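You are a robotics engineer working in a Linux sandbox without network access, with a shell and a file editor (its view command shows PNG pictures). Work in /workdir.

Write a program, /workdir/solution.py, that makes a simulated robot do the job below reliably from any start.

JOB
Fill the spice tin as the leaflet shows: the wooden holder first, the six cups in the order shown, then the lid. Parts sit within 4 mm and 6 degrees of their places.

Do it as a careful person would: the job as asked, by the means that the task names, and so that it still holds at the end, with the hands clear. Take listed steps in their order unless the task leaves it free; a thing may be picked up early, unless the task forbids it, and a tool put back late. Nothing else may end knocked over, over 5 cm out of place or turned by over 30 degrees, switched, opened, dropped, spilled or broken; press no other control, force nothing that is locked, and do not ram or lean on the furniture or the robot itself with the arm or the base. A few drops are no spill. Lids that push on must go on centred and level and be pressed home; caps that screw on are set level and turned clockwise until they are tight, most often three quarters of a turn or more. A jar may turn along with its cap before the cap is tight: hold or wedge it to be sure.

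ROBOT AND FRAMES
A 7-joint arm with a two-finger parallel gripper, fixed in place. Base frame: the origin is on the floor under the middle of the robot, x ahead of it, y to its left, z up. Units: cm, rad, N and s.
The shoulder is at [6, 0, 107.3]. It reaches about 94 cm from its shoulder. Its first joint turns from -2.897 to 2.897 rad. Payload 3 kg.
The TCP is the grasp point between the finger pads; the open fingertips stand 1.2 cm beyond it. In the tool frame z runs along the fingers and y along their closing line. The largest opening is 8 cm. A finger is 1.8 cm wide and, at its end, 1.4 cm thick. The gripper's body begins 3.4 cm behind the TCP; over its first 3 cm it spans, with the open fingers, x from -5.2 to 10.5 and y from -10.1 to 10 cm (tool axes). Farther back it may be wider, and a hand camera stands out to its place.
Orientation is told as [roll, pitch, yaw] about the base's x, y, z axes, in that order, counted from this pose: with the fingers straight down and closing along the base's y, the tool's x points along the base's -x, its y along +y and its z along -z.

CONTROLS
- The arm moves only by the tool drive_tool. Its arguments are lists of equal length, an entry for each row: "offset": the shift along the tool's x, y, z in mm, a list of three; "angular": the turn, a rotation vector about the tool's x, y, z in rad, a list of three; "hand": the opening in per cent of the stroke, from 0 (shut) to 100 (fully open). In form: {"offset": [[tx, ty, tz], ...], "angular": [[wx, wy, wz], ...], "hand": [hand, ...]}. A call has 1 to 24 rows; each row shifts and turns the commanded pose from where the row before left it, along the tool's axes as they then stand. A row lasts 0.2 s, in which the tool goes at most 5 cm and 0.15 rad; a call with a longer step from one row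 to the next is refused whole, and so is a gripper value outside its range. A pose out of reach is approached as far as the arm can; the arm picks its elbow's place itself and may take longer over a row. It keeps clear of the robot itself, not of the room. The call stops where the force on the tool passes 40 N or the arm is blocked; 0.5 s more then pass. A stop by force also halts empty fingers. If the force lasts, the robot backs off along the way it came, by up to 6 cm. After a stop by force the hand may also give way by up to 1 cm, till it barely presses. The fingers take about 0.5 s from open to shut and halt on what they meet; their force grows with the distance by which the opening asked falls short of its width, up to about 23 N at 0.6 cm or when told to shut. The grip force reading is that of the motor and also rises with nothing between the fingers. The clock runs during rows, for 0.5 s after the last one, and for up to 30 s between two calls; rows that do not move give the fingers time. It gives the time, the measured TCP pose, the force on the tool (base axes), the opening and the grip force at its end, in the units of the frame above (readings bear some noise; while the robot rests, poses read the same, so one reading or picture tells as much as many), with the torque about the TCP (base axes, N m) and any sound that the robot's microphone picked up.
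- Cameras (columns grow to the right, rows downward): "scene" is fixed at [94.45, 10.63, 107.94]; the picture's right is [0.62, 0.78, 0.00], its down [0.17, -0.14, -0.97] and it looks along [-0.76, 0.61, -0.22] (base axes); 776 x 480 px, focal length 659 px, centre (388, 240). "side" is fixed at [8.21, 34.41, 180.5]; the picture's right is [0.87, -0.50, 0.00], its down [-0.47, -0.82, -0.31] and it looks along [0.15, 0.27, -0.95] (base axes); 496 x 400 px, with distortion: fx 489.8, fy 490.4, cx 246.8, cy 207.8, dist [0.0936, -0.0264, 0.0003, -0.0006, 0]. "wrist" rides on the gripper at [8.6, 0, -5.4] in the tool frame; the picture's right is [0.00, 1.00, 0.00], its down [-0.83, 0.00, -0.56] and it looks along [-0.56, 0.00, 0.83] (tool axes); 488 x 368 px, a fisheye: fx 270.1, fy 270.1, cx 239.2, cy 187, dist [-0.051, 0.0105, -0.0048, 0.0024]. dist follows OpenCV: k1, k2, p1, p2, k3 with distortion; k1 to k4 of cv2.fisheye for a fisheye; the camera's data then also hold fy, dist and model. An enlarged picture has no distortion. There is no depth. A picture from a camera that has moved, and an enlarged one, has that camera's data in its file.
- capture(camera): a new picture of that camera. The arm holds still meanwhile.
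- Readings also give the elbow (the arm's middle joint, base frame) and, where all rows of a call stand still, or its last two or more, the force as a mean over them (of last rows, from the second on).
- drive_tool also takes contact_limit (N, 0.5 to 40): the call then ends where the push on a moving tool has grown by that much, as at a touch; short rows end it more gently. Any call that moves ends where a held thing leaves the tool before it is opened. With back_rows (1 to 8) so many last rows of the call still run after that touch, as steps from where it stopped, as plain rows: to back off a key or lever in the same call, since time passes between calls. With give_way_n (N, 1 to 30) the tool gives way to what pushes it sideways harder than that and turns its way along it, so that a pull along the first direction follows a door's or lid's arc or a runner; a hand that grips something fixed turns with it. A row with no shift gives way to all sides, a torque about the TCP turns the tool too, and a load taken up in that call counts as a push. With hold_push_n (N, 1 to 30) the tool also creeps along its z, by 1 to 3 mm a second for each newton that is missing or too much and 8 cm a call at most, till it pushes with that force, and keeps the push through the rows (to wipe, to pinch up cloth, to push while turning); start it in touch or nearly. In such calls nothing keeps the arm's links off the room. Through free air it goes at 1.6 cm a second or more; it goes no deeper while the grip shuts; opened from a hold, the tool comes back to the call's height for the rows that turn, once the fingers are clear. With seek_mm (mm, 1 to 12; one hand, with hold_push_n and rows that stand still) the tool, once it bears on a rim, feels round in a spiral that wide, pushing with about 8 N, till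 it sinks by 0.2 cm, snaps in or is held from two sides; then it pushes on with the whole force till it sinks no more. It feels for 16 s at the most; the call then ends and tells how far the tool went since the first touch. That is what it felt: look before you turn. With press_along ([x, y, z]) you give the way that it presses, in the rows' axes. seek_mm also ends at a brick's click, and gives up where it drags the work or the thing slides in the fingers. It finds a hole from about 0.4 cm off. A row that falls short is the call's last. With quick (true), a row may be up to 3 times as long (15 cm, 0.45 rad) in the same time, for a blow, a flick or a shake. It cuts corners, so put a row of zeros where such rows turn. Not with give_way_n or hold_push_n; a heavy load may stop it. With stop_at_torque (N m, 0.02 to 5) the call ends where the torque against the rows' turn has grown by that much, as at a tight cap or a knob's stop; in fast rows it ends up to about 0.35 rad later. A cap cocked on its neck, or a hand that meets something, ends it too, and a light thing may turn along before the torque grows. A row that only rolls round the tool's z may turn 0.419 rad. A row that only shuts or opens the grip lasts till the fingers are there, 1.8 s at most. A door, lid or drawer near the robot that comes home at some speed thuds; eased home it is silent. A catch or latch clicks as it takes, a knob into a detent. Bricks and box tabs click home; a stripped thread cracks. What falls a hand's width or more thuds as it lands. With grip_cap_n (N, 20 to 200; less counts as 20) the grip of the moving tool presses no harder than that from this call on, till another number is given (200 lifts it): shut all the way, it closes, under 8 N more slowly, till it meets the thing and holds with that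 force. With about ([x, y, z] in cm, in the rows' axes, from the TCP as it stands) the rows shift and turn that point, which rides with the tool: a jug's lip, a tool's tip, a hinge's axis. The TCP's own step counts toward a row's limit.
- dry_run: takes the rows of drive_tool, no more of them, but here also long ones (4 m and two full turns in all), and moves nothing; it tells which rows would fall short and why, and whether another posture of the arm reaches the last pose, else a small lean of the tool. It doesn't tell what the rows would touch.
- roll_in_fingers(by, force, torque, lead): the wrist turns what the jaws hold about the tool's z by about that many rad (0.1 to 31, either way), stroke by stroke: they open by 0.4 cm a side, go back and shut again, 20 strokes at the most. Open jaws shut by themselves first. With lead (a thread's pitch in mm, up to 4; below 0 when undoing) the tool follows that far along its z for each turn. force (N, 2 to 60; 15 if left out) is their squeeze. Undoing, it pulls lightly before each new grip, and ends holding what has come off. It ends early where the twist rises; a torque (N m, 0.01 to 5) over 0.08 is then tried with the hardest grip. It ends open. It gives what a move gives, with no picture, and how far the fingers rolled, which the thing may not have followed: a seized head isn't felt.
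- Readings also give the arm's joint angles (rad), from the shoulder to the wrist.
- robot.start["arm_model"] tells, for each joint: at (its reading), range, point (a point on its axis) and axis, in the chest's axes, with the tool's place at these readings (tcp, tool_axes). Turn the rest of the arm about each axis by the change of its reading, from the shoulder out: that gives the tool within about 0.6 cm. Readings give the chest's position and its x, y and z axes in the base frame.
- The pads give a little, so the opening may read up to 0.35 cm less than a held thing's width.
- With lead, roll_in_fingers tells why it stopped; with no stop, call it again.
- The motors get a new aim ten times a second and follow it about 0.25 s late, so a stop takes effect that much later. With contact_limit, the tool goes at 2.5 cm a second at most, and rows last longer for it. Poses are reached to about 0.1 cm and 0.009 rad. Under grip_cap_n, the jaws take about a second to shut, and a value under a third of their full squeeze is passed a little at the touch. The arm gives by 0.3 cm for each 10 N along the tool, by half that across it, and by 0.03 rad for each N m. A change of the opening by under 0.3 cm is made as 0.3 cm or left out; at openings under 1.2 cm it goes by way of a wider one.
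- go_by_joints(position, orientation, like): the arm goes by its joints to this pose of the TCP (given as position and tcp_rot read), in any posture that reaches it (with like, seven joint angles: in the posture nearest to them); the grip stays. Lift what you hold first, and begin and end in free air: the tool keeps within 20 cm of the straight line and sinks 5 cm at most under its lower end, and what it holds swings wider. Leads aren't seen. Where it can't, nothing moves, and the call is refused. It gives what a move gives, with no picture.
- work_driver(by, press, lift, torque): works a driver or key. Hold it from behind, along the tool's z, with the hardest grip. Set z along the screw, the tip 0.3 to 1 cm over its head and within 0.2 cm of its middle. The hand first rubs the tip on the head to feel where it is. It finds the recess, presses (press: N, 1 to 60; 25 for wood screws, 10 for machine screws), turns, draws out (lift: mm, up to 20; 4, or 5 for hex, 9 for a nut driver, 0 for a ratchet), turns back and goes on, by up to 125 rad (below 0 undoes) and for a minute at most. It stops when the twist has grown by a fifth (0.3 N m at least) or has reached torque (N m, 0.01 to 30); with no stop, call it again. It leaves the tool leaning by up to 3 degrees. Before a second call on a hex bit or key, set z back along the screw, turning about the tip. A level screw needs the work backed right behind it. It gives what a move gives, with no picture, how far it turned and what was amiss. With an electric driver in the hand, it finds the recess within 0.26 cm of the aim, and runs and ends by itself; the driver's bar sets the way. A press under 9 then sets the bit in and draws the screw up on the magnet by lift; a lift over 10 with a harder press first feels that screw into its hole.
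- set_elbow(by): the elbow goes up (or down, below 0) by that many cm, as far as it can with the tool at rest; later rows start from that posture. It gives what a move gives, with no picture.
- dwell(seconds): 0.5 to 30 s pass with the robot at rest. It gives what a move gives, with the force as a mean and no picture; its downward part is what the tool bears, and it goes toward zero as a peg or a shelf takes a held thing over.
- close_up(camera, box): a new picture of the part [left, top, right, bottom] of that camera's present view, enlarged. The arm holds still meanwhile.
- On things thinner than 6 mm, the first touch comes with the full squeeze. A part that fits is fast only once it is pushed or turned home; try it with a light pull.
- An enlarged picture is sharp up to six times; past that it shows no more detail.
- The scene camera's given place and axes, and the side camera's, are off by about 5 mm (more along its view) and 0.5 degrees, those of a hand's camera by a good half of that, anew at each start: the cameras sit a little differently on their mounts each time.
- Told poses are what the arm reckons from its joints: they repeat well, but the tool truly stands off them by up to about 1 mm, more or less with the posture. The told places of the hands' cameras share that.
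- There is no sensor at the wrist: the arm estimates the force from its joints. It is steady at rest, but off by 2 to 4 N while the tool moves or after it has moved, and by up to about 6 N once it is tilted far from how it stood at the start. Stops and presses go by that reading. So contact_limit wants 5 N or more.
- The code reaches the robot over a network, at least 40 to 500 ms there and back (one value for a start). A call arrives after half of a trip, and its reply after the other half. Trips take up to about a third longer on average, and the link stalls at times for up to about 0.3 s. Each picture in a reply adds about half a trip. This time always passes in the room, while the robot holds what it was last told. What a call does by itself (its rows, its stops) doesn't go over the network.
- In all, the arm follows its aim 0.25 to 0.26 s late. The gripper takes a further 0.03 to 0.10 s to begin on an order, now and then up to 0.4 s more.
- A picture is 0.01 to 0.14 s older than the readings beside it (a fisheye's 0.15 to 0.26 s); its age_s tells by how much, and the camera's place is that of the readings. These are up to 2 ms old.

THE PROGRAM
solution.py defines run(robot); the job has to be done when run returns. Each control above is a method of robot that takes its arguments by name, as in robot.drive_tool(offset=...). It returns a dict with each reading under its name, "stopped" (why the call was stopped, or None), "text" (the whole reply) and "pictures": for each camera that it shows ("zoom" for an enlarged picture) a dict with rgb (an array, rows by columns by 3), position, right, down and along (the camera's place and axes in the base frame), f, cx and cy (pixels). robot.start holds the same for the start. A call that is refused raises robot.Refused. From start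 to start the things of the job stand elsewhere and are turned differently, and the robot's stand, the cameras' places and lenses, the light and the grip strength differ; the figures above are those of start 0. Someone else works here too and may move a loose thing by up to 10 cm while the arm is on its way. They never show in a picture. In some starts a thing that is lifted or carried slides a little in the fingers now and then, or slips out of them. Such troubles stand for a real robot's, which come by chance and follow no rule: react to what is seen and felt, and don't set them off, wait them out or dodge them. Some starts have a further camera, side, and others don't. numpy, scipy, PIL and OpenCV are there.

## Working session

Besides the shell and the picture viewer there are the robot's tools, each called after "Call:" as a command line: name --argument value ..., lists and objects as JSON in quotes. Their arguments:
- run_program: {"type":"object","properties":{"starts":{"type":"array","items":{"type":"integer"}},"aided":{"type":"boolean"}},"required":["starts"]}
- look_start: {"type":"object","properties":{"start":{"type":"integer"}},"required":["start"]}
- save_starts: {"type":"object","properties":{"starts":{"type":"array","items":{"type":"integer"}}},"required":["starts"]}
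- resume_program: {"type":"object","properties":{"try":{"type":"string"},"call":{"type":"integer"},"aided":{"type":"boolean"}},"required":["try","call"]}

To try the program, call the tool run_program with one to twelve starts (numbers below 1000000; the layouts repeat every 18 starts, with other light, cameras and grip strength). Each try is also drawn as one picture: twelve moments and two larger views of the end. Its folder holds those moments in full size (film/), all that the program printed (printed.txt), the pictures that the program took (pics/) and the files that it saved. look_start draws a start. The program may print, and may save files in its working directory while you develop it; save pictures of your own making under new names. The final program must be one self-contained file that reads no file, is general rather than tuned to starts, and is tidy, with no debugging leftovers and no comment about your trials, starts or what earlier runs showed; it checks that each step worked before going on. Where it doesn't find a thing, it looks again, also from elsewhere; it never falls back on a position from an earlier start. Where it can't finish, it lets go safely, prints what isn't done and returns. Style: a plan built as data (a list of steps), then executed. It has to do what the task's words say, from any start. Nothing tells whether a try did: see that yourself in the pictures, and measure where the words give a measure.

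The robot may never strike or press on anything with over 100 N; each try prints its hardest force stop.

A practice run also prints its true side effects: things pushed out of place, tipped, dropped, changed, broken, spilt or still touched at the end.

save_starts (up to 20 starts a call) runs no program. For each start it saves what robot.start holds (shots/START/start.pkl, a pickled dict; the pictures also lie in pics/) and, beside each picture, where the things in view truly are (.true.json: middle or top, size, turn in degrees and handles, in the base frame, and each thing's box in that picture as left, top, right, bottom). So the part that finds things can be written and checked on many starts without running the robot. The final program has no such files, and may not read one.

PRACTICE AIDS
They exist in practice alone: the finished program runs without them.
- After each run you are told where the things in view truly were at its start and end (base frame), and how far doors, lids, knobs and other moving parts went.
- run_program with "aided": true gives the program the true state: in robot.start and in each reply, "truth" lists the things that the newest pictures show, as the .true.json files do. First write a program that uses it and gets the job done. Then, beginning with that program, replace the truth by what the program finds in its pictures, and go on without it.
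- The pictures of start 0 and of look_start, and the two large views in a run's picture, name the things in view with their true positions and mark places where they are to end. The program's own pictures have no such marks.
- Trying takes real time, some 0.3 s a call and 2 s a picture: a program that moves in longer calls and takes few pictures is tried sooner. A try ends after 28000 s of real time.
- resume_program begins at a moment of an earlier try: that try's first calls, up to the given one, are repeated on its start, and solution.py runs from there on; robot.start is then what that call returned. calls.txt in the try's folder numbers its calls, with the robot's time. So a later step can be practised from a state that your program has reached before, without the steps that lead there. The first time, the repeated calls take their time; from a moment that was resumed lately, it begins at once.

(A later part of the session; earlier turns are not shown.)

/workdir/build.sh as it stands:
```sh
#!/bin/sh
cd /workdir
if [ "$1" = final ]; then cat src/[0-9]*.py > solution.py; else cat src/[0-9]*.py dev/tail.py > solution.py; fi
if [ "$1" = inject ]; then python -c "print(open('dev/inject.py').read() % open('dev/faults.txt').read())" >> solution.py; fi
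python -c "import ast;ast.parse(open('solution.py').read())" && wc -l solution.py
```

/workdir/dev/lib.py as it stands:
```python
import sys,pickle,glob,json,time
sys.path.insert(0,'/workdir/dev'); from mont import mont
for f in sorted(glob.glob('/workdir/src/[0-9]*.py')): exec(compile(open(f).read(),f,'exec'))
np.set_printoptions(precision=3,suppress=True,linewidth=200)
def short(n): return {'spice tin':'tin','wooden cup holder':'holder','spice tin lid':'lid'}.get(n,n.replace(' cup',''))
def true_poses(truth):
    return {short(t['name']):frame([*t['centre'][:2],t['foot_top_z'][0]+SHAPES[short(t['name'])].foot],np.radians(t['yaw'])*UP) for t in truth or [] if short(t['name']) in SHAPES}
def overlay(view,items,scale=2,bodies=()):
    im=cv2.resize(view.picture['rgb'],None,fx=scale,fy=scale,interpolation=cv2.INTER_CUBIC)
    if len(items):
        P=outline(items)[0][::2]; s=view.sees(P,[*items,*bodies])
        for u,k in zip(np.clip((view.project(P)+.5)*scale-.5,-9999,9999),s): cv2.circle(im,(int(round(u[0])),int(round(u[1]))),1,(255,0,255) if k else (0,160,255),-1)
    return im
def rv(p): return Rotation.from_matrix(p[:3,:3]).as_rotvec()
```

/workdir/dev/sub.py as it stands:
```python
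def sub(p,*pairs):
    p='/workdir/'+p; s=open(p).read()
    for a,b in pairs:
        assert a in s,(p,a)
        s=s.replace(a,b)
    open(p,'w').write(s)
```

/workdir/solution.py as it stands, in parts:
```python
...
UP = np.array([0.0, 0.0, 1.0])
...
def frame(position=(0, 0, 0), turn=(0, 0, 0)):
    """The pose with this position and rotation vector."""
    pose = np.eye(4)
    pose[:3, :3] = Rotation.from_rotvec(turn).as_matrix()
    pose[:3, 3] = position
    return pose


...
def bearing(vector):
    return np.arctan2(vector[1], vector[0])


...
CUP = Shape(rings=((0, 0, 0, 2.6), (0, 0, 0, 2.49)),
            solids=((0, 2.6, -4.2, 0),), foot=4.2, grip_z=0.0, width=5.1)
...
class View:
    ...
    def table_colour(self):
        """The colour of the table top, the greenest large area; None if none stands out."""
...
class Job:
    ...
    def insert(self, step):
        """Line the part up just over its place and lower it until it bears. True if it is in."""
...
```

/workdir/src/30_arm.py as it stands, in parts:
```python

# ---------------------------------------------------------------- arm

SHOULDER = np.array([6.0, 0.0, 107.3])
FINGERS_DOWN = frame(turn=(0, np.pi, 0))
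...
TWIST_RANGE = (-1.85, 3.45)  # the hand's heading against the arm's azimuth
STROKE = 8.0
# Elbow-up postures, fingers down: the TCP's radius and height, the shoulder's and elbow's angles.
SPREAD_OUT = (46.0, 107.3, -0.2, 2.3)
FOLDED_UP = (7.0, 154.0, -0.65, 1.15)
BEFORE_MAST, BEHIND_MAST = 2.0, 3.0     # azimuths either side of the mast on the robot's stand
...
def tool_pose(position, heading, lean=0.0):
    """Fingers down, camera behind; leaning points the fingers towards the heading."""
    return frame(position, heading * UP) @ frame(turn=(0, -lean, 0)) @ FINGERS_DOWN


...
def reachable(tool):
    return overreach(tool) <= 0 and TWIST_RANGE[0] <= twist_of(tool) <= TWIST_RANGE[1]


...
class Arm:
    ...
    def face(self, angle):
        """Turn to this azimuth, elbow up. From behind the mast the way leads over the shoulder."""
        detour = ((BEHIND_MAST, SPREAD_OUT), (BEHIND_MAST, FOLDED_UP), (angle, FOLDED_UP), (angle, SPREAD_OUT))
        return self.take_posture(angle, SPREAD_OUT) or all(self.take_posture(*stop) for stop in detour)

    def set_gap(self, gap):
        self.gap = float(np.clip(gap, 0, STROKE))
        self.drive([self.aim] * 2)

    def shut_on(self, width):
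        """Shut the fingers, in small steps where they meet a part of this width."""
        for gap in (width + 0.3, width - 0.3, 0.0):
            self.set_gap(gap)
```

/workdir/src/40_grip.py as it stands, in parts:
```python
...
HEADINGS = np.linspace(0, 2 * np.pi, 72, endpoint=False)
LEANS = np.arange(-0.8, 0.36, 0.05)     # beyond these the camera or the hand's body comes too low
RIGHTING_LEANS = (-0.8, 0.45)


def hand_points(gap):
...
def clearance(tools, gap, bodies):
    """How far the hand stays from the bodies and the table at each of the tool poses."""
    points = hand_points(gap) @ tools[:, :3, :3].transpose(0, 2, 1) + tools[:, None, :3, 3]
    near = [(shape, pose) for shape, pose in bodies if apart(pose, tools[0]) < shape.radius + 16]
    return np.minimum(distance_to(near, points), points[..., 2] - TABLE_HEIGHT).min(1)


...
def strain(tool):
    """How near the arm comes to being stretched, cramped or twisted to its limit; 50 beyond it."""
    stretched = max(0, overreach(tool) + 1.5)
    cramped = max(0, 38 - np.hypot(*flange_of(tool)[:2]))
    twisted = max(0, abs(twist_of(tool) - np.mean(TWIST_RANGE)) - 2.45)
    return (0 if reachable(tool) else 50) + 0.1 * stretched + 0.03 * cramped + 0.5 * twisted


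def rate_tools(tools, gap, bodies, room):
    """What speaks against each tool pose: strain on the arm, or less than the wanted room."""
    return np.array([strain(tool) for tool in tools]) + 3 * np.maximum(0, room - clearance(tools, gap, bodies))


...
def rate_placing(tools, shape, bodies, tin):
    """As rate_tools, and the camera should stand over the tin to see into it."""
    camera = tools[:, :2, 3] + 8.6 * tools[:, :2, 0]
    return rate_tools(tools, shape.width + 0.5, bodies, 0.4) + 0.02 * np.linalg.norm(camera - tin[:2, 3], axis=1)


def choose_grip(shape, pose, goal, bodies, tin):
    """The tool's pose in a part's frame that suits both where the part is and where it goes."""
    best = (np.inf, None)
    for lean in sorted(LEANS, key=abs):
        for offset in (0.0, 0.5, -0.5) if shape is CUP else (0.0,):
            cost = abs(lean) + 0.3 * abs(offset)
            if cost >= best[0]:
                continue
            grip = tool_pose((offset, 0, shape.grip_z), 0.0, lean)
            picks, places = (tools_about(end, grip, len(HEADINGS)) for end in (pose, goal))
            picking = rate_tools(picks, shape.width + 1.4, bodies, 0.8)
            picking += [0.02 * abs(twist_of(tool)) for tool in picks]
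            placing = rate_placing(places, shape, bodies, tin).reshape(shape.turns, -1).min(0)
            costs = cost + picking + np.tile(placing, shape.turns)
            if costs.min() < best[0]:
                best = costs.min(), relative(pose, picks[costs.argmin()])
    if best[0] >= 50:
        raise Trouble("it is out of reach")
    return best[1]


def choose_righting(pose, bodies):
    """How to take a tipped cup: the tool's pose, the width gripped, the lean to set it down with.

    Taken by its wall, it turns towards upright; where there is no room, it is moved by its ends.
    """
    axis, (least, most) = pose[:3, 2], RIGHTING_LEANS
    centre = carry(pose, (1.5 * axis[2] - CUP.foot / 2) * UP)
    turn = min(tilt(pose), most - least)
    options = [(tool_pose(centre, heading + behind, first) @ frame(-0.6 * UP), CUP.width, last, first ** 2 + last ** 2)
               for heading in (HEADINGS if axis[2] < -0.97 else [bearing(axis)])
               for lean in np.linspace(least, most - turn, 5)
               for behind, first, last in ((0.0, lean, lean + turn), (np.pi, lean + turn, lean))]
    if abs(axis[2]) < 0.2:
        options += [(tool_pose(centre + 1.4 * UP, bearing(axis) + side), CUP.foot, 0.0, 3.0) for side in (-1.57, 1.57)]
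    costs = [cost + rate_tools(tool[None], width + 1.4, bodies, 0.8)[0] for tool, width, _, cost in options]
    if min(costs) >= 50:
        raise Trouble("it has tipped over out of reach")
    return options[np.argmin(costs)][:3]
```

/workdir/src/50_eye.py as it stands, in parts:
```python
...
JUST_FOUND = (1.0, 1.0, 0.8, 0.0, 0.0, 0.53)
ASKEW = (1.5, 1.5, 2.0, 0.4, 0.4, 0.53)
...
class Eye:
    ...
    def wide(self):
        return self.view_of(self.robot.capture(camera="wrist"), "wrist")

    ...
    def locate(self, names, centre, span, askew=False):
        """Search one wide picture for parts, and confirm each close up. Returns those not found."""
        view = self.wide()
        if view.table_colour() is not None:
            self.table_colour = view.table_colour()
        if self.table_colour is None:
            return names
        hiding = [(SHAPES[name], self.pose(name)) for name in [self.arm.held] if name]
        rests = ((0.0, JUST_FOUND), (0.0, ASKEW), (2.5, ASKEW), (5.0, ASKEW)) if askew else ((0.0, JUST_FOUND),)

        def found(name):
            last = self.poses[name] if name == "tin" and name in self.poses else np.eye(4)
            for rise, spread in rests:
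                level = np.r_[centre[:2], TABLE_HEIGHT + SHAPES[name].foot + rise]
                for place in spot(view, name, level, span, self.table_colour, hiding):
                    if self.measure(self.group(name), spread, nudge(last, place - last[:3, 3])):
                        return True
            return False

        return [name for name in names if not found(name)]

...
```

```bash
cd /workdir && python - <<'E'
import sys; sys.path.insert(0,'dev')
from sub import sub
sub('src/30_arm.py',
("""
# ---------------------------------------------------------------- arm
""","""

# ---------------------------------------------------------------- the arm
"""),
("""        detour = ((BEHIND_MAST, SPREAD_OUT), (BEHIND_MAST, FOLDED_UP), (angle, FOLDED_UP), (angle, SPREAD_OUT))
""","""        detour = [(BEHIND_MAST, SPREAD_OUT), (BEHIND_MAST, FOLDED_UP),
                  (angle, FOLDED_UP), (angle, SPREAD_OUT)]
"""),
("""            self.set_gap(gap)

""","""            self.set_gap(gap)
""") if open('src/30_arm.py').read().endswith("self.set_gap(gap)\n\n") else ("STROKE = 8.0","STROKE = 8.0"),
)
sub('src/40_grip.py',
("""    return np.array([strain(tool) for tool in tools]) + 3 * np.maximum(0, room - clearance(tools, gap, bodies))
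""","""    squeeze = np.maximum(0, room - clearance(tools, gap, bodies))
    return np.array([strain(tool) for tool in tools]) + 3 * squeeze
"""),
("""    camera = tools[:, :2, 3] + 8.6 * tools[:, :2, 0]
    return rate_tools(tools, shape.width + 0.5, bodies, 0.4) + 0.02 * np.linalg.norm(camera - tin[:2, 3], axis=1)
""","""    camera_aside = np.linalg.norm(tools[:, :2, 3] + 8.6 * tools[:, :2, 0] - tin[:2, 3], axis=1)
    return rate_tools(tools, shape.width + 0.5, bodies, 0.4) + 0.02 * camera_aside
"""),
("""    options = [(tool_pose(centre, heading + behind, first) @ frame(-0.6 * UP), CUP.width, last, first ** 2 + last ** 2)
               for heading in (HEADINGS if axis[2] < -0.97 else [bearing(axis)])
               for lean in np.linspace(least, most - turn, 5)
               for behind, first, last in ((0.0, lean, lean + turn), (np.pi, lean + turn, lean))]
    if abs(axis[2]) < 0.2:
        options += [(tool_pose(centre + 1.4 * UP, bearing(axis) + side), CUP.foot, 0.0, 3.0) for side in (-1.57, 1.57)]
""","""    options = []
    for heading in HEADINGS if axis[2] < -0.97 else [bearing(axis)]:
        for lean in np.linspace(least, most - turn, 5):
            for behind, first, last in ((0.0, lean, lean + turn), (np.pi, lean + turn, lean)):
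                tool = tool_pose(centre, heading + behind, first) @ frame(-0.6 * UP)
                options.append((tool, CUP.width, last, first ** 2 + last ** 2))
    if abs(axis[2]) < 0.2:
        for side in (-np.pi / 2, np.pi / 2):
            options.append((tool_pose(centre + 1.4 * UP, bearing(axis) + side), CUP.foot, 0.0, 3.0))
"""),
("if best[0] >= 50:","if best[0] >= IMPOSSIBLE:"),
("if min(costs) >= 50:","if min(costs) >= IMPOSSIBLE:"),
("(0 if reachable(tool) else 50)","(0 if reachable(tool) else IMPOSSIBLE)"),
("twisted to its limit; 50 beyond it.","twisted to its limit."),
("RIGHTING_LEANS = (-0.8, 0.45)\n","RIGHTING_LEANS = (-0.8, 0.45)\nIMPOSSIBLE = 50.0                       # the cost of a pose that the arm cannot take\n"),
)
sub('src/50_eye.py',
("""        rests = ((0.0, JUST_FOUND), (0.0, ASKEW), (2.5, ASKEW), (5.0, ASKEW)) if askew else ((0.0, JUST_FOUND),)
""","""        rests = [(0.0, JUST_FOUND)] + [(rise, ASKEW) for rise in (0.0, 2.5, 5.0) if askew]
"""),
("""        view = self.wide()
        if view.table_colour() is not None:
            self.table_colour = view.table_colour()
""","""        view = self.wide()
        colour = view.table_colour()
        if colour is not None:
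            self.table_colour = colour
"""),
)
E
./build.sh final && awk 'length>110{print FILENAME": "FNR": "length}' solution.py; python - <<'E'
import re
L=open('/workdir/solution.py').read().split('\n')
for i,l in enumerate(L):
    if re.match(r'(def |class |@|# ---)',l):
        b=0
        while L[i-1-b]=='': b+=1
        if b!=2 and not L[i-1].startswith(('@','#')): print(i+1,b,l[:70])
    if l!=l.rstrip(): print('trail',i+1)
print(repr(L[-2:]))
E
./build.sh inject
```

```text
1301 solution.py
19 1 def frame(position=(0, 0, 0), turn=(0, 0, 0)):
84 1 @dataclass(frozen=True)
225 1 def outline(group, others=()):
418 1 def unknown_edges(view, bodies):
910 1 @dataclass(frozen=True)
956 1 def table_azimuth(pictures):
['        job.withdraw()', '']
1403 solution.py
```

Call:
run_program --starts '[84,85,86,87]' --aided true

```text
start 84: the program ran to its end; ended at 673 s after 398 calls; force stops 0; side effects: none; picture: runs/033_start84/film.png
truly, at the start (base frame, cm): spice tin middle [22.5, 62.6, 76.6], turned -90.0 degrees; wooden cup holder middle [-1.0, 64.5, 76.1], turned 9.0 degrees; turmeric cup middle [32.3, 44.0, 76.1], turned -105.0 degrees; chilli cup middle [-4.9, 48.0, 76.1], turned -48.0 degrees; fennel cup middle [51.8, 43.7, 76.1], turned 138.0 degrees; cumin cup middle [18.5, 41.9, 76.1], turned 70.0 degrees; mustard cup middle [40.7, 41.2, 76.1], turned 62.0 degrees; salt cup middle [4.4, 43.3, 76.1], turned -94.0 degrees; spice tin lid middle [44.8, 61.4, 75.6], turned -177.0 degrees
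truly, at the end (base frame, cm): spice tin middle [22.5, 62.6, 76.6], turned -90.0 degrees; wooden cup holder middle [22.5, 62.6, 76.5], turned -5.0 degrees; turmeric cup middle [28.7, 62.1, 76.5], turned 158.0 degrees; chilli cup middle [26.0, 67.8, 76.5], turned -93.0 degrees; fennel cup middle [19.9, 68.3, 76.5], turned -151.0 degrees; cumin cup middle [16.3, 63.2, 76.5], turned 165.0 degrees; mustard cup middle [18.9, 57.5, 76.5], turned -107.0 degrees; salt cup middle [25.2, 57.0, 76.5], turned -89.0 degrees; spice tin lid middle [22.5, 62.7, 80.2], turned -152.0 degrees
INJECT ('slip', 'holder', 'bring', 0.6)
holder: injected slip
turmeric: it slipped out of the fingers
INJECT ('slip', 'turmeric', 'bring', 0.4)
turmeric: injected slip
INJECT ('tin', 'cumin', 'bring', (6, -4, 0))
INJECT ('slip', 'salt', 'insert', 0.1)
salt: injected slip
lid: it slipped out of the fingers
INJECT ('slip', 'lid', 'bring', 0.6)
lid: injected slip
The tin is filled and its lid is on.

start 85: the program ran to its end; ended at 782 s after 456 calls; force stops 0; side effects: none; picture: runs/033_start85/film.png
truly, at the start (base frame, cm): spice tin middle [54.2, 28.4, 76.6], turned -131.0 degrees; wooden cup holder middle [37.8, 44.6, 76.1], turned 48.0 degrees; turmeric cup middle [53.3, -0.8, 76.1], turned -59.0 degrees; chilli cup middle [21.5, 40.3, 76.1], turned -140.0 degrees; fennel cup middle [63.6, 0.0, 76.1], turned 142.0 degrees; cumin cup middle [35.2, 13.3, 76.1], turned -66.0 degrees; mustard cup middle [45.4, 10.2, 76.1], turned 143.0 degrees; salt cup middle [27.0, 30.2, 76.1], turned 29.0 degrees; spice tin lid middle [75.1, 13.4, 75.6], turned 113.0 degrees
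truly, at the end (base frame, cm): spice tin middle [54.2, 28.4, 76.6], turned -131.0 degrees; wooden cup holder middle [54.4, 28.4, 76.5], turned 72.0 degrees; turmeric cup middle [58.6, 23.7, 76.5], turned -120.0 degrees; chilli cup middle [60.4, 29.5, 76.5], turned 151.0 degrees; fennel cup middle [56.4, 34.3, 76.5], turned -115.0 degrees; cumin cup middle [50.3, 33.1, 76.5], turned 30.0 degrees; mustard cup middle [48.4, 27.1, 76.5], turned -42.0 degrees; salt cup middle [52.5, 22.5, 76.5], turned 34.0 degrees; spice tin lid middle [54.2, 28.5, 80.2], turned 108.0 degrees
INJECT ('tin', 'holder', 'bring', (3, 2, 0))
holder: the tin is not where it was
holder: it is not between the fingers
INJECT ('slip', 'chilli', 'bring', 0.9)
chilli: injected slip
INJECT ('slip', 'fennel', 'bring', 0.6)
fennel: injected slip
INJECT ('tin', 'salt', 'insert', (1.5, 1, 0))
INJECT ('slip', 'lid', 'insert', 0.1)
lid: injected slip
The tin is filled and its lid is on.

start 86: the program ran to its end; ended at 977 s after 546 calls; force stops 0; side effects: none; picture: runs/033_start86/film.png
truly, at the start (base frame, cm): spice tin middle [29.9, 65.5, 76.6], turned -174.0 degrees; wooden cup holder middle [4.6, 65.5, 76.1], turned -170.0 degrees; turmeric cup middle [47.0, 47.6, 76.1], turned -168.0 degrees; chilli cup middle [-0.4, 45.6, 76.1], turned -154.0 degrees; fennel cup middle [32.7, 40.0, 76.1], turned -81.0 degrees; cumin cup middle [45.2, 38.9, 76.1], turned 5.0 degrees; mustard cup middle [32.7, 48.9, 76.1], turned 30.0 degrees; salt cup middle [18.0, 45.5, 76.1], turned -139.0 degrees; spice tin lid middle [56.6, 64.4, 75.6], turned -83.0 degrees
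truly, at the end (base frame, cm): spice tin middle [29.8, 65.5, 76.6], turned -174.0 degrees; wooden cup holder middle [29.9, 65.6, 76.5], turned 169.0 degrees; turmeric cup middle [35.9, 64.5, 76.5], turned 121.0 degrees; chilli cup middle [33.8, 70.4, 76.5], turned 149.0 degrees; fennel cup middle [32.7, 40.0, 76.1], turned -81.0 degrees; cumin cup middle [31.9, 59.8, 77.5], turned 71.0 degrees; mustard cup middle [32.7, 48.9, 76.1], turned 30.0 degrees; salt cup middle [18.0, 45.5, 76.1], turned -139.0 degrees; spice tin lid middle [56.6, 64.4, 75.6], turned -83.0 degrees
INJECT ('slip', 'holder', 'insert', 0.1)
holder: injected slip
chilli: it slipped out of the fingers
INJECT ('slip', 'cumin', 'bring', 0.75)
cumin: injected slip
cumin: the hand has touched something
cumin: the hand has touched something
cumin: the hand has touched something
cumin: the hand has touched something
cumin: the hand has touched something
cumin: the hand has touched something
cumin: the hand has touched something
cumin: the hand has touched something
cumin: the hand has touched something
Stopped (cumin: given up after 10 attempts). Not done: cumin, fennel, salt, mustard, lid.

start 87: the program ran to its end; ended at 2001 s after 1269 calls; force stops 0; side effects: none; picture: runs/033_start87/film.png
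truly, at the start (base frame, cm): spice tin middle [18.6, 69.6, 76.6], turned -179.0 degrees; wooden cup holder middle [-7.6, 70.1, 76.1], turned 1.0 degrees; turmeric cup middle [38.8, 49.7, 76.1], turned 44.0 degrees; chilli cup middle [-11.1, 52.7, 76.1], turned 180.0 degrees; fennel cup middle [48.2, 52.1, 76.1], turned -155.0 degrees; cumin cup middle [12.1, 49.4, 76.1], turned -59.0 degrees; mustard cup middle [22.0, 51.2, 76.1], turned -169.0 degrees; salt cup middle [1.6, 47.7, 76.1], turned -88.0 degrees; spice tin lid middle [42.8, 69.8, 75.6], turned 177.0 degrees
truly, at the end (base frame, cm): spice tin middle [18.6, 69.6, 76.6], turned -179.0 degrees; wooden cup holder middle [18.6, 69.7, 76.5], turned -1.0 degrees; turmeric cup middle [24.8, 69.7, 76.5], turned -26.0 degrees; chilli cup middle [21.8, 75.0, 76.5], turned 134.0 degrees; fennel cup middle [15.6, 75.0, 76.5], turned -85.0 degrees; cumin cup middle [12.4, 69.8, 76.5], turned 30.0 degrees; mustard cup middle [15.4, 64.2, 77.7], turned 3.0 degrees; salt cup middle [21.5, 64.3, 76.5], turned -79.0 degrees; spice tin lid middle [42.8, 69.8, 75.6], turned 177.0 degrees
INJECT ('slip', 'holder', 'bring', 1.0)
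holder: injected slip
INJECT ('slip', 'mustard', 'bring', 0.85)
mustard: injected slip
mustard: the mustard cannot be found
mustard: the mustard cannot be found
mustard: the mustard cannot be found
mustard: the mustard cannot be found
mustard: the mustard cannot be found
mustard: the mustard cannot be found
mustard: the mustard cannot be found
mustard: the mustard cannot be found
mustard: the mustard cannot be found
Stopped (mustard: given up after 10 attempts). Not done: mustard, lid.
```

```bash
cd /workdir && grep -n -A28 "INJECT ('slip', 'cumin'" runs/033_start86/dev.txt | cut -c1-260; echo; grep -A45 "INJECT ('slip', 'mustard'" runs/033_start87/dev.txt | grep -v ' mv ' | cut -c1-260; grep TIPPED runs/033_start87/dev.txt; cat dev/see.py
```

```text
168:INJECT ('slip', 'cumin', 'bring', 0.75)
169-TROUBLE injected slip
170-     mv free_hand/put_back t300 n33  to [42.71 44.68 84.98] tw -0.89 lean 0.00 err [-2.56  5.69 -0.16] 0.780 F [-0.2 -0.4 -0.1] op 0.0 j3 -0.21 j7 0.79   
171-     mv free_hand t302 n6  to [42.74 44.68 88.39] tw -0.89 lean 0.00 err [-0.05 -0.08 -0.11] 0.004 F [ 0.8 -0.4  0.3] op 0.0 j3 -0.23 j7 0.81   
172-     mv free_hand t304 n2  to [42.74 44.68 88.39] tw -0.89 lean 0.00 err [-0.04 -0.07 -0.09] 0.005 F [ 0.6 -0.1 -0.1] op 7.99 j3 -0.23 j7 0.81   
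173-     mv find t305 n2  to [42.74 44.68 88.39] tw -0.89 lean 0.00 err [-0.04 -0.06 -0.08] 0.004 F [ 0.6 -0.3  0. ] op 7.99 j3 -0.23 j7 0.81   
174-     mv find t308 n14  to [29.82 65.47 93.96] tw -0.00 lean -0.10 err [-0.01 -0.12 -0.04] 0.005 F [ 1.6 -0.4  0.2] op 7.99 j3 0.04 j7 0.02   
175-#72 find WIDE
176-#73 find tin+hold+chil+turm OK q [0.9, 0.9] at [29.85 65.63 79.13] d [0.02 0.04 0.03] tilt [0. 0.] yaw -0.1 f399 TRUE err [-0.05  0.13  0.03] tilt 0
177-#74  tin OK q [1.0] at [29.85 65.63 79.13] d [ 0. -0.  0.] tilt [0. 0.] yaw -0.0 f438 TRUE err [-0.05  0.13  0.03] tilt 0
178-     mv find t311 n2  to [29.83 65.47 93.96] tw -0.00 lean -0.10 err [ 0.   -0.1  -0.03] 0.004 F [ 1.5 -0.4  0.3] op 7.99 j3 0.04 j7 0.02   
179-     mv find t314 n12  to [42.71 44.69 94.02] tw -0.00 lean -0.10 err [-0.    0.02  0.02] 0.005 F [-0.4  0.4  0.5] op 7.99 j3 -0.07 j7 -0.02   
180-#75 find WIDE
181-#76 find cumi FAIL q [0.32, 0.28, 0.31, 0.31] at [29.5  66.06 79.59] d [-0.31  1.59 -1.11] tilt [ 6.7 -3.8] yaw -0.0 f1177 TRUE err [-2.4   6.36  1.89] tilt 43
182-#77 find cumi FAIL q [0.27, 0.27, 0.22, 0.25] at [31.76 60.14 83.24] d [ 0.6  -1.18  0.04] tilt [ 25.  -14.6] yaw 0.0 f1017 TRUE err [-0.14  0.44  5.54] tilt 43
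183-#78 find cumi FAIL q [0.31, 0.25, 0.1, 0.27] at [26.73 59.35 81.85] d [ 0.07  1.63 -1.35] tilt [-8.4  0.4] yaw -0.0 f932 TRUE err [-5.17 -0.35  4.15] tilt 43
184-     mv find t325 n19  to [47.85 39.86 93.99] tw 1.62 lean -0.10 err [ 0.06  0.   -0.01] 0.006 F [ 1.   0.3 -1.1] op 7.99 j3 0.02 j7 -1.49   
185-#79 find WIDE
186-#80 find cumi FAIL q [0.52, 0.52, 0.49, 0.53] at [25.61 64.78 77.5 ] d [-0.75  0.9  -0.7 ] tilt [ 0. -0.] yaw -0.0 f1820 TRUE err [-6.29  5.08 -0.2 ] tilt 43
187-#81 find cumi FAIL q [0.26, 0.28, 0.19, 0.3] at [35.36 62.53 77.89] d [-0.   -0.29 -0.31] tilt [-0.  0.] yaw -0.0 f1820 TRUE err [3.46 2.83 0.19] tilt 43
188-#82 find cumi FAIL q [0.41, 0.52, 0.53, 0.41] at [26.34 63.91 78.11] d [-0.03  0.04 -0.09] tilt [-0.3  0.2] yaw 0.0 f1820 TRUE err [-5.56  4.21  0.41] tilt 43
189-#83 find cumi FAIL q [0.72, 0.17, 0.21, 0.94] at [35.9  64.46 78.66] d [0.54 1.64 0.46] tilt [-0.1 -0. ] yaw -0.0 f1820 TRUE err [4.   4.76 0.96] tilt 43
190-#84 find cumi FAIL q [0.33, 0.23, 0.23, 0.76] at [30.43 61.95 78.4 ] d [-1.64 -2.08 -2.3 ] tilt [-19.   33.4] yaw 3.7 f1820 TRUE err [-1.47  2.25  0.7 ] tilt 43
191-#85 find cumi FAIL q [0.48, 0.29, 0.16, 0.79] at [30.66 61.52 78.67] d [ 1.59  0.65 -2.03] tilt [-20.   32.8] yaw -0.5 f1820 TRUE err [-1.24  1.82  0.97] tilt 43
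192-#86 find cumi FAIL q [0.47, 0.22, 0.15, 0.58] at [36.71 63.12 79.61] d [-0.61  3.75 -1.09] tilt [-1.1  1.7] yaw -0.0 f1720 TRUE err [4.81 3.42 1.91] tilt 43
193-#87 find cumi FAIL q [0.28, 0.25, 0.19, 0.57] at [33.5  58.87 80.85] d [-0.97 -1.1  -2.35] tilt [-17.4  34.4] yaw -0.2 f1690 TRUE err [ 1.6  -0.83  3.15] tilt 43
194-     mv find t342 n17  to [45.44 47.64 94.02] tw 3.10 lean -0.10 err [ 0.06 -0.01  0.02] 0.005 F [ 0.6 -0.5 -0.3] op 7.99 j3 0.27 j7 -3.00   
195-#88 find WIDE
196-#89 find cumi FAIL q [0.12, 0.13, 0.06, 0.13] at [34.04 59.17 79.18] d [-0.12 -1.1   0.98] tilt [ 0. -0.] yaw -0.0 f1253 TRUE err [ 2.14 -0.53  1.48] tilt 43

INJECT ('slip', 'mustard', 'bring', 0.85)
TROUBLE injected slip
#97 find WIDE
#98 find tin+hold+chil+turm+cumi+fenn+salt OK q [0.84, 0.84, 0.83, 0.84] at [18.61 69.68 79.04] d [ 0.03  0.19 -0.06] tilt [ 0. -0.] yaw 1.2 f389 TRUE err [ 0.01  0.08 -0.06] tilt 0
#99  tin OK q [0.99] at [18.6  69.67 79.03] d [-0.   -0.   -0.01] tilt [ 0. -0.] yaw -0.0 f429 TRUE err [ 0.    0.07 -0.07] tilt 0
#100 find WIDE
#101 find must FAIL q [0.74, 0.29, 0.24, 0.98] at [15.85 70.48 81.8 ] d [-1.38  0.25 -1.4 ] tilt [0.7 3.6] yaw -0.0 f1391 TRUE err [0.45 6.28 3.5 ] tilt 84
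#102 find WIDE
#103 find must FAIL q [0.0, 0.0, 0.0, 0.0] at [10.03 70.38 78.2 ] d [0. 0. 0.] tilt [0. 0.] yaw 0.0 f1820 TRUE err [-5.37  6.18 -0.1 ] tilt 84
#104 find must FAIL q [0.13, 0.14, 0.09, 0.13] at [41.48 67.55 78.29] d [-0.2   0.17  0.09] tilt [ 0. -0.] yaw -0.0 f993 TRUE err [26.08  3.35 -0.01] tilt 84
#105 find must FAIL q [0.15, 0.12, 0.09, 0.16] at [27.13 39.   78.76] d [0.9  0.27 0.56] tilt [-0.  0.] yaw -0.0 f1360 TRUE err [ 11.73 -25.2    0.46] tilt 84
#106 find must FAIL q [0.0, 0.0, 0.0, 0.0] at [10.03 70.38 78.2 ] d [0. 0. 0.] tilt [0. 0.] yaw 0.0 f1796 TRUE err [-5.37  6.18 -0.1 ] tilt 84
#107 find must FAIL q [0.25, 0.19, 0.16, 0.37] at [40.94 69.69 81.02] d [-0.75  2.31  2.82] tilt [ 1.7 32.7] yaw -8.5 f861 TRUE err [25.54  5.49  2.72] tilt 84
#108 find must FAIL q [0.21, 0.14, 0.09, 0.3] at [27.53 39.4  77.57] d [ 1.29  0.67 -0.63] tilt [  6.7 -44.3] yaw 0.3 f1198 TRUE err [ 12.13 -24.8   -0.73] tilt 84
#109 find must FAIL q [0.42, 0.31, 0.22, 0.0] at [13.64 68.5  79.98] d [ 0.46  0.52 -0.72] tilt [-7.8  0.1] yaw -0.0 f1588 TRUE err [-1.76  4.3   1.68] tilt 84
#110 find must FAIL q [0.29, 0.18, 0.15, 0.47] at [29.6  37.7  84.37] d [0.36 1.07 3.67] tilt [4.4 5.7] yaw -0.1 f889 TRUE err [ 14.2  -26.5    6.07] tilt 84
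#111 find must FAIL q [0.28, 0.2, 0.12, 0.35] at [31.24 39.8  82.41] d [0.96 0.62 1.71] tilt [-22.6 -30.9] yaw -2.7 f906 TRUE err [ 15.84 -24.4    4.11] tilt 84
#112 find must FAIL q [0.0, 0.71, 0.34, 0.0] at [16.88 65.76 82.59] d [ 0.4   0.18 -0.61] tilt [-6.4  3.6] yaw -0.0 f1364 TRUE err [1.48 1.56 4.29] tilt 84
#113 find must FAIL q [0.44, 0.17, 0.14, 0.53] at [29.61 37.71 84.37] d [0.23 1.98 1.17] tilt [3.3 5.4] yaw 0.1 f723 TRUE err [ 14.21 -26.49   6.07] tilt 84
#114 find must FAIL q [0.34, 0.31, 0.25, 0.33] at [29.82 38.15 84.59] d [0.13 0.33 1.39] tilt [ 6.7 24.7] yaw 0.0 f776 TRUE err [ 14.42 -26.05   6.29] tilt 84
#115 find WIDE
#116 find must FAIL q [0.27, 0.12, 0.09, 0.98] at [21.57 64.29 78.61] d [-1.81  0.21  0.41] tilt [-0.  0.] yaw -0.0 f999 TRUE err [6.17 0.09 0.31] tilt 84
#117 find must FAIL q [0.24, 0.22, 0.15, 0.25] at [ 2.59 36.93 77.88] d [-0.24 -0.15 -0.32] tilt [-0. -0.] yaw -0.0 f1820 TRUE err [-12.81 -27.27  -0.42] tilt 84
#118 find must FAIL q [0.09, 0.09, 0.09, 0.08] at [17.76 41.42 77.86] d [-0.08 -0.31 -0.34] tilt [-0.  0.] yaw 0.0 f1820 TRUE err [  2.36 -22.78  -0.44] tilt 84
#119 find must FAIL q [0.58, 0.12, 0.12, 0.98] at [21.69 64.25 78.58] d [-1.69  0.17  0.38] tilt [21.5 -9.6] yaw -2.9 f879 TRUE err [6.29 0.05 0.28] tilt 84
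#120 find must FAIL q [0.27, 0.2, 0.27, 0.52] at [ 3.46 37.22 76.43] d [ 0.63  0.14 -1.77] tilt [-38.9   0.8] yaw 2.6 f1793 TRUE err [-11.94 -26.98  -1.87] tilt 84
#121 find must FAIL q [0.11, 0.09, 0.09, 1.0] at [18.19 44.08 78.08] d [ 0.35  2.35 -0.12] tilt [ -0.1 -43.8] yaw -1.4 f1736 TRUE err [  2.79 -20.12  -0.22] tilt 84
#122 find must FAIL q [0.67, 0.32, 0.18, 0.98] at [21.69 64.24 78.59] d [-2.14  0.01 -2.11] tilt [21.8 -9.5] yaw -1.9 f849 TRUE err [6.29 0.04 0.29] tilt 84
#123 find must FAIL q [0.26, 0.16, 0.21, 1.0] at [ 5.65 39.68 81.98] d [ 0.26 -0.7   1.28] tilt [ -0.1 -35.3] yaw 0.5 f1548 TRUE err [ -9.75 -24.52   3.68] tilt 84
#124 find must FAIL q [0.13, 0.12, 0.11, 0.14] at [18.85 45.16 83.2 ] d [0.41 1.33 2.5 ] tilt [-4.2 36.9] yaw -2.1 f1526 TRUE err [  3.45 -19.04   4.9 ] tilt 84
#125 find must FAIL q [0.57, 0.26, 0.27, 0.96] at [21.57 64.3  78.59] d [-2.57 -0.08 -4.61] tilt [-0.2  0.1] yaw 0.0 f751 TRUE err [6.17 0.1  0.29] tilt 84
#126 find must FAIL q [0.33, 0.25, 0.14, 1.0] at [ 8.25 42.9  84.5 ] d [ 0.16 -0.63  1.3 ] tilt [ -0.1 -35.3] yaw 0.3 f1339 TRUE err [ -7.15 -21.3    6.2 ] tilt 84
#127 find must FAIL q [0.02, 0.09, 0.09, 0.58] at [18.5  34.02 82.02] d [ 0.07  0.39 -1.18] tilt [ -0.1 -30.3] yaw -0.3 f1631 TRUE err [  3.1  -30.18   3.72] tilt 84
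#128 find WIDE
#129 find must FAIL q [0.12, 0.11, 0.08, 0.18] at [10.5  39.68 76.53] d [ 0.16 -1.   -1.67] tilt [ 0. -0.] yaw -0.0 f1284 TRUE err [ -4.9  -24.52  -1.77] tilt 84
TIPPED score 0.28 [34.73 62.69 77.57]
TIPPED score 0.28 [33.88 64.05 77.33]
TIPPED score 0.28 [33.92 63.81 77.35]
TIPPED score 0.29 [34.05 63.77 77.32]
TIPPED score 0.28 [34.34 63.13 77.32]
TIPPED score 0.29 [33.83 63.93 77.32]
TIPPED score 0.29 [33.94 63.75 77.32]
TIPPED score 0.28 [33.83 64.09 77.32]
TIPPED score 0.28 [33.8  64.2  77.32]
exec(open('/workdir/dev/lib.py').read())
import functools
@functools.lru_cache(None)
def load(run,st): return pickle.load(open(glob.glob(f'/workdir/runs/{run}_start{st}/log.pkl')[0],'rb'))
def view_of(l): return View(l['pic'],l['camera'],l['tool'],l['opening'])
if __name__=='__main__' and len(sys.argv)>4:
  ims=[]
  for a in sys.argv[4:]:
    raw=a.endswith('r'); st,i=a.rstrip('r').split(':'); l=load(sys.argv[1],st)[int(i)]; v=view_of(l)
    im=overlay(v,[] if raw else [(SHAPES[n],l['m']@p) for n,p in l['group']],float(sys.argv[3]),[(SHAPES[n],p) for n,p in l['others']])
    cv2.putText(im,'%s %s %s q%.2f'%(a,l['tag'],l['names'][:1],l['q']),(5,15),0,.5,(255,255,0),1); ims.append(im)
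  mont(ims,'/tmp/a.png',int(sys.argv[2]),1)
```

View /workdir/runs/033_start87/film.png

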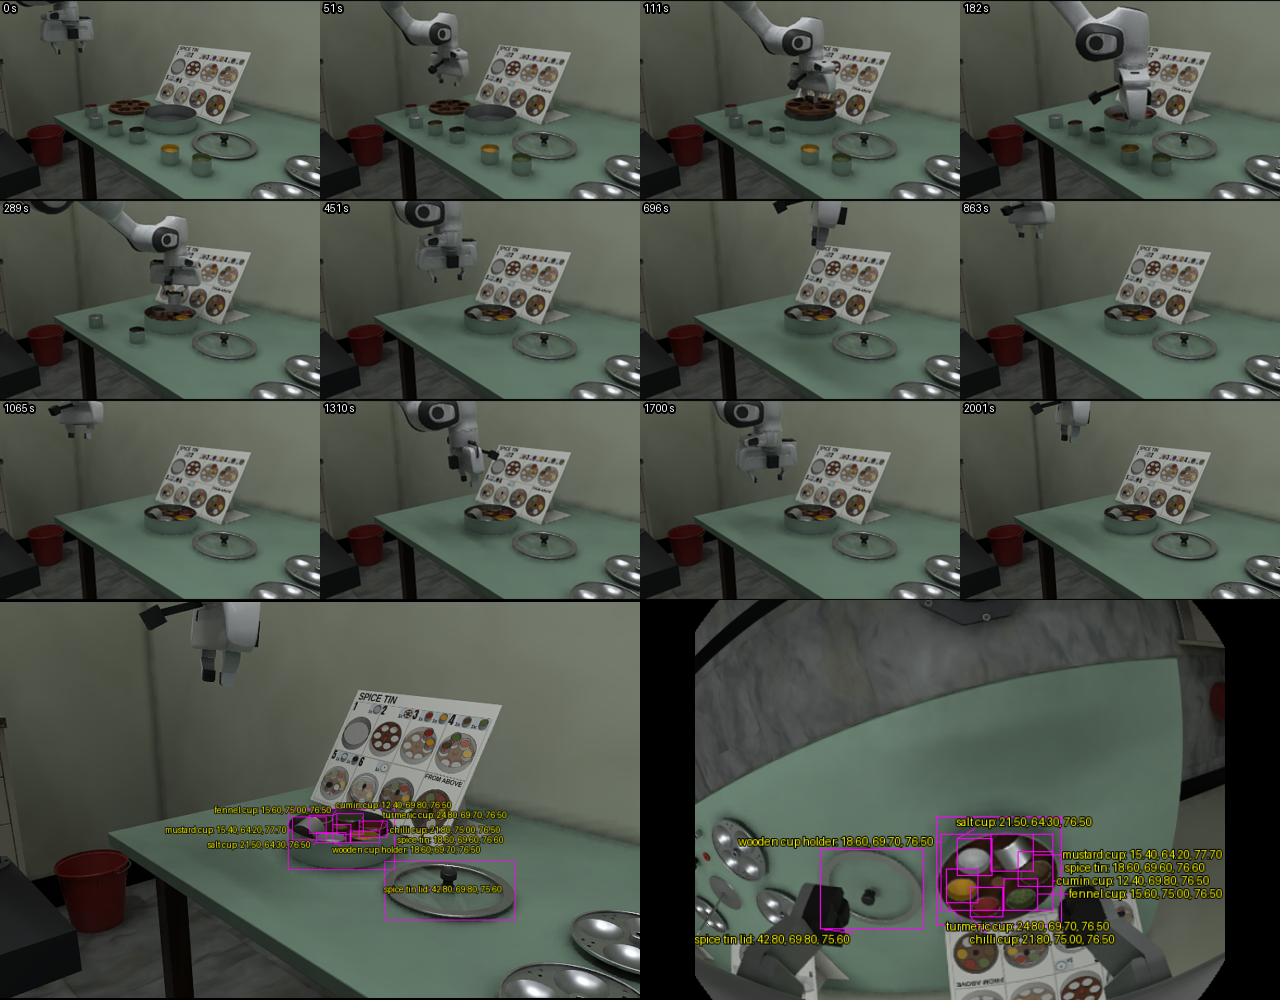

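```bash
cd /workdir && grep -n -B6 -A3 "TIPPED cumin" runs/033_start86/dev.txt | head -30 | cut -c1-240; grep -n -B4 "TROUBLE the hand" runs/033_start86/dev.txt | head -24| cut -c1-240; grep TIPPED runs/033_start86/dev.txt; ls runs/033_start86 runs/033_start87; cat dev/k6.py
```

```text
209-     mv pick t377 n12  to [31.21 60.54 87.44] tw 0.51 lean -0.61 err [ 0.07 -0.02  0.03] 0.006 F [ 1.3 -1.5 -2.6] op 7.99 j3 -0.08 j7 -0.12   
210-#100 pick cumi OK q [0.95] at [31.19 60.96 79.11] d [-0.02 -0.   -0.01] tilt [-20.   33.4] yaw -0.0 f1187 TRUE err [-0.71  1.26  1.41] tilt 43 inhand [-5.13  2.93  5.88]
211-     mv pick t379 n3  to [31.19 60.48 83.39] tw 0.51 lean -0.62 err [ 0.06 -0.08 -0.01] 0.003 F [ 1.6 -1.3 -1.2] op 6.1 j3 -0.07 j7 -0.10   
212-     mv pick t382 n17 {'contact_limit': 7.0} to [31.3  60.6  80.14] tw 0.51 lean -0.62 err [0.17 0.04 0.74] 0.005 F [ 2.3 -0.9  0.2] op 6.1 j3 -0.07 j7 -0.09  stopped in row 15: the force on the tool changed by as much  
213:TROUBLE the hand has touched something
--
242-     mv pick t438 n17  to [30.61 60.5  87.25] tw 1.08 lean -0.87 err [-0.06 -0.03  0.01] 0.003 F [ 1.4 -0.3 -2.5] op 7.99 j3 -0.07 j7 -0.42   
243-#119 pick cumi OK q [0.96] at [30.53 60.83 78.84] d [-0.02 -0.02 -0.03] tilt [-36.3  27.1] yaw -0.0 f1173 TRUE err [-1.37  1.03  1.24] tilt 52 inhand [-6.66  2.26  4.62]
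244-     mv pick t440 n3  to [30.61 60.53 83.22] tw 1.08 lean -0.87 err [-0.04  0.02  0.01] 0.002 F [ 0.9 -0.7 -2. ] op 6.7 j3 -0.07 j7 -0.39   
245-     mv pick t443 n17 {'contact_limit': 7.0} to [30.63 60.55 80.51] tw 1.08 lean -0.87 err [-0.02  0.04  1.3 ] 0.005 F [ 2.9 -1.2  0.2] op 6.7 j3 -0.06 j7 -0.38  stopped in row 13: the force on the tool changed by as much  
246:TROUBLE the hand has touched something
--
287-     mv pick t516 n17  to [30.65 60.48 87.2 ] tw 1.08 lean -0.87 err [-0.05 -0.01 -0.04] 0.005 F [ 1.9 -1.2 -2.4] op 7.99 j3 -0.05 j7 -0.41   
288-#148 pick cumi OK q [0.95] at [30.53 60.85 78.82] d [-0.05  0.04 -0.06] tilt [-36.2  27. ] yaw -0.0 f1162 TRUE err [-1.37  1.05  1.22] tilt 52 inhand [-6.64  2.29  4.6 ]
289-     mv pick t519 n3  to [30.65 60.47 83.18] tw 1.08 lean -0.87 err [ 0.   -0.06 -0.  ] 0.003 F [ 1.2 -1.8 -1.7] op 6.5 j3 -0.08 j7 -0.39   
290-     mv pick t522 n17 {'contact_limit': 7.0} to [30.62 60.58 80.48] tw 1.08 lean -0.87 err [-0.03  0.05  1.3 ] 0.012 F [ 1.  -1.   0.1] op 6.5 j3 -0.08 j7 -0.38  stopped in row 13: the force on the tool changed by as much  
291:TROUBLE the hand has touched something
--
324-     mv pick t583 n17  to [30.68 60.46 87.24] tw 1.07 lean -0.91 err [ 0.   -0.06  0.  ] 0.006 F [ 0.8 -1.8 -2.9] op 7.99 j3 -0.08 j7 -0.43   
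325-#171 pick cumi OK q [0.94] at [30.55 60.84 78.83] d [-0.01 -0.   -0.05] tilt [-36.3  26.9] yaw 0.0 f1145 TRUE err [-1.35  1.04  1.23] tilt 52 inhand [-6.88  2.28  4.28]
326-     mv pick t585 n3  to [30.62 60.42 83.12] tw 1.08 lean -0.91 err [-0.05 -0.1  -0.07] 0.004 F [ 1.8 -1.7 -3.4] op 6.5 j3 -0.08 j7 -0.39   
327-     mv pick t588 n17 {'contact_limit': 7.0} to [30.66 60.53 80.76] tw 1.08 lean -0.91 err [-0.01  0.01  1.57] 0.004 F [ 1.4 -1.1 -1.5] op 6.5 j3 -0.07 j7 -0.38  stopped in row 12: the force on the tool changed by as much  
328:TROUBLE the hand has touched something
--
runs/033_start86:
calls.txt
dev.txt
film
film.png
log.pkl
pics
printed.txt
solution.py

runs/033_start87:
calls.txt
dev.txt
film
film.png
log.pkl
pics
printed.txt
solution.py
tipped178.pkl
tipped260.pkl
tipped339.pkl
tipped420.pkl
tipped504.pkl
tipped585.pkl
tipped666.pkl
tipped745.pkl
tipped827.pkl
exec(open('/workdir/dev/lib.py').read())
ims=[]
for f in sys.argv[1:]:
    s=pickle.load(open(f,'rb')); V=[View(v['pic'],v['camera'],v['tool'],v['opening']) for v in s['views']]
    B=[(SHAPES[n],p) for n,p in s['poses'].items() if n!=s['name']]; t=s['truth'].get(s['name'])
    m,a,q=spot_tipped(V,s['last'],18,B); print(f[-20:],s['last'],m,a,'q %.2f'%q,t and (t['centre'],t['tilt'],t['yaw']))
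    for v in V: ims.append(cv2.resize(v.picture['rgb'],None,fx=.75,fy=.75,interpolation=cv2.INTER_AREA))
mont(ims,'/tmp/a.png',4,1)
```

```bash
cd /workdir && python dev/see.py 033 3 0.9 86:74r 86:85 86:84r 87:99r 87:116r 87:109r
```

```text
(no output)
```

View /tmp/a.png

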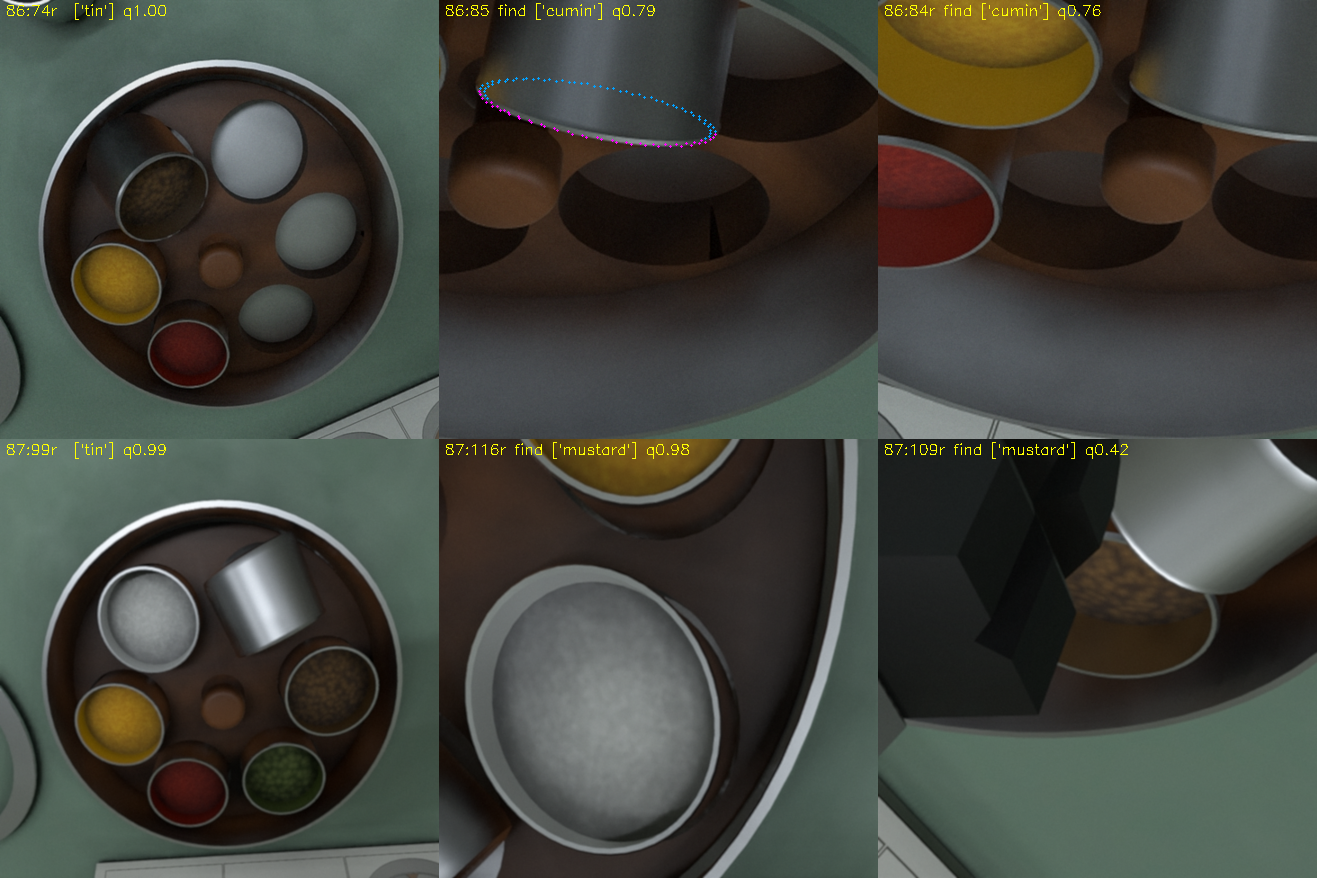

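```bash
cd /workdir && cat dev/lib.py | head -30; cat dev/slips.py; python dev/slips.py 2>&1 | tail -40 | cut -c1-170
```

```text
import sys,pickle,glob,json,time
sys.path.insert(0,'/workdir/dev'); from mont import mont
for f in sorted(glob.glob('/workdir/src/[0-9]*.py')): exec(compile(open(f).read(),f,'exec'))
np.set_printoptions(precision=3,suppress=True,linewidth=200)
def short(n): return {'spice tin':'tin','wooden cup holder':'holder','spice tin lid':'lid'}.get(n,n.replace(' cup',''))
def true_poses(truth):
    return {short(t['name']):frame([*t['centre'][:2],t['foot_top_z'][0]+SHAPES[short(t['name'])].foot],np.radians(t['yaw'])*UP) for t in truth or [] if short(t['name']) in SHAPES}
def overlay(view,items,scale=2,bodies=()):
    im=cv2.resize(view.picture['rgb'],None,fx=scale,fy=scale,interpolation=cv2.INTER_CUBIC)
    if len(items):
        P=outline(items)[0][::2]; s=view.sees(P,[*items,*bodies])
        for u,k in zip(np.clip((view.project(P)+.5)*scale-.5,-9999,9999),s): cv2.circle(im,(int(round(u[0])),int(round(u[1]))),1,(255,0,255) if k else (0,160,255),-1)
    return im
def rv(p): return Rotation.from_matrix(p[:3,:3]).as_rotvec()
import sys,glob,re,numpy as np
np.set_printoptions(precision=1,suppress=True)
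V=lambda p,l:np.array([float(x) for x in re.search(p+r' \[(.*?)\]',l).group(1).split()])
for f in sorted(sum((glob.glob(a+'/dev.txt') for a in sys.argv[1:]),[])):
    L=open(f).read().splitlines()
    for i,l in enumerate(L):
        if l.startswith('TROUBLE it slipped'):
            p=[m for m in L[:i] if re.match(r'#\d+ pick \w+ OK',m)][-1]; n=p.split()[2]
            q=[m for m in L[i:] if re.match(r'#\d+ find\S* %s OK'%n,m)][:1]; t=[m for m in L[:i] if re.match(r'#\d+ \S* tin\S* OK',m)][-1]
            a=V('at',p); b=V('at',q[0]) if q else a*np.nan; c=V('at',t)
            print(f[5:-8],n,L[i-1].split()[1],'stop %.1f'%np.linalg.norm((V('to',L[i-1])-a)[:2]),'landed %.1f from home, %.1f from tin (home %.1f)'%(np.linalg.norm((b-a)[:2]),np.linalg.norm((b-c)[:2]),np.linalg.norm((a-c)[:2])),'z',b[2])
```

```bash
cd /workdir && python dev/k6.py runs/033_start87/tipped178.pkl runs/033_start87/tipped260.pkl
```

```text
tart87/tipped178.pkl [22.035 51.179 85.106] [34.792 62.702 77.543] [-0.587 -0.393 -0.708] q 0.28 ([15.4, 64.2, 77.7], 84, 3.0)
tart87/tipped260.pkl [22.035 51.179 85.106] [33.882 64.05  77.326] [0.617 0.356 0.702] q 0.28 ([15.4, 64.2, 77.7], 84, 3.0)
```

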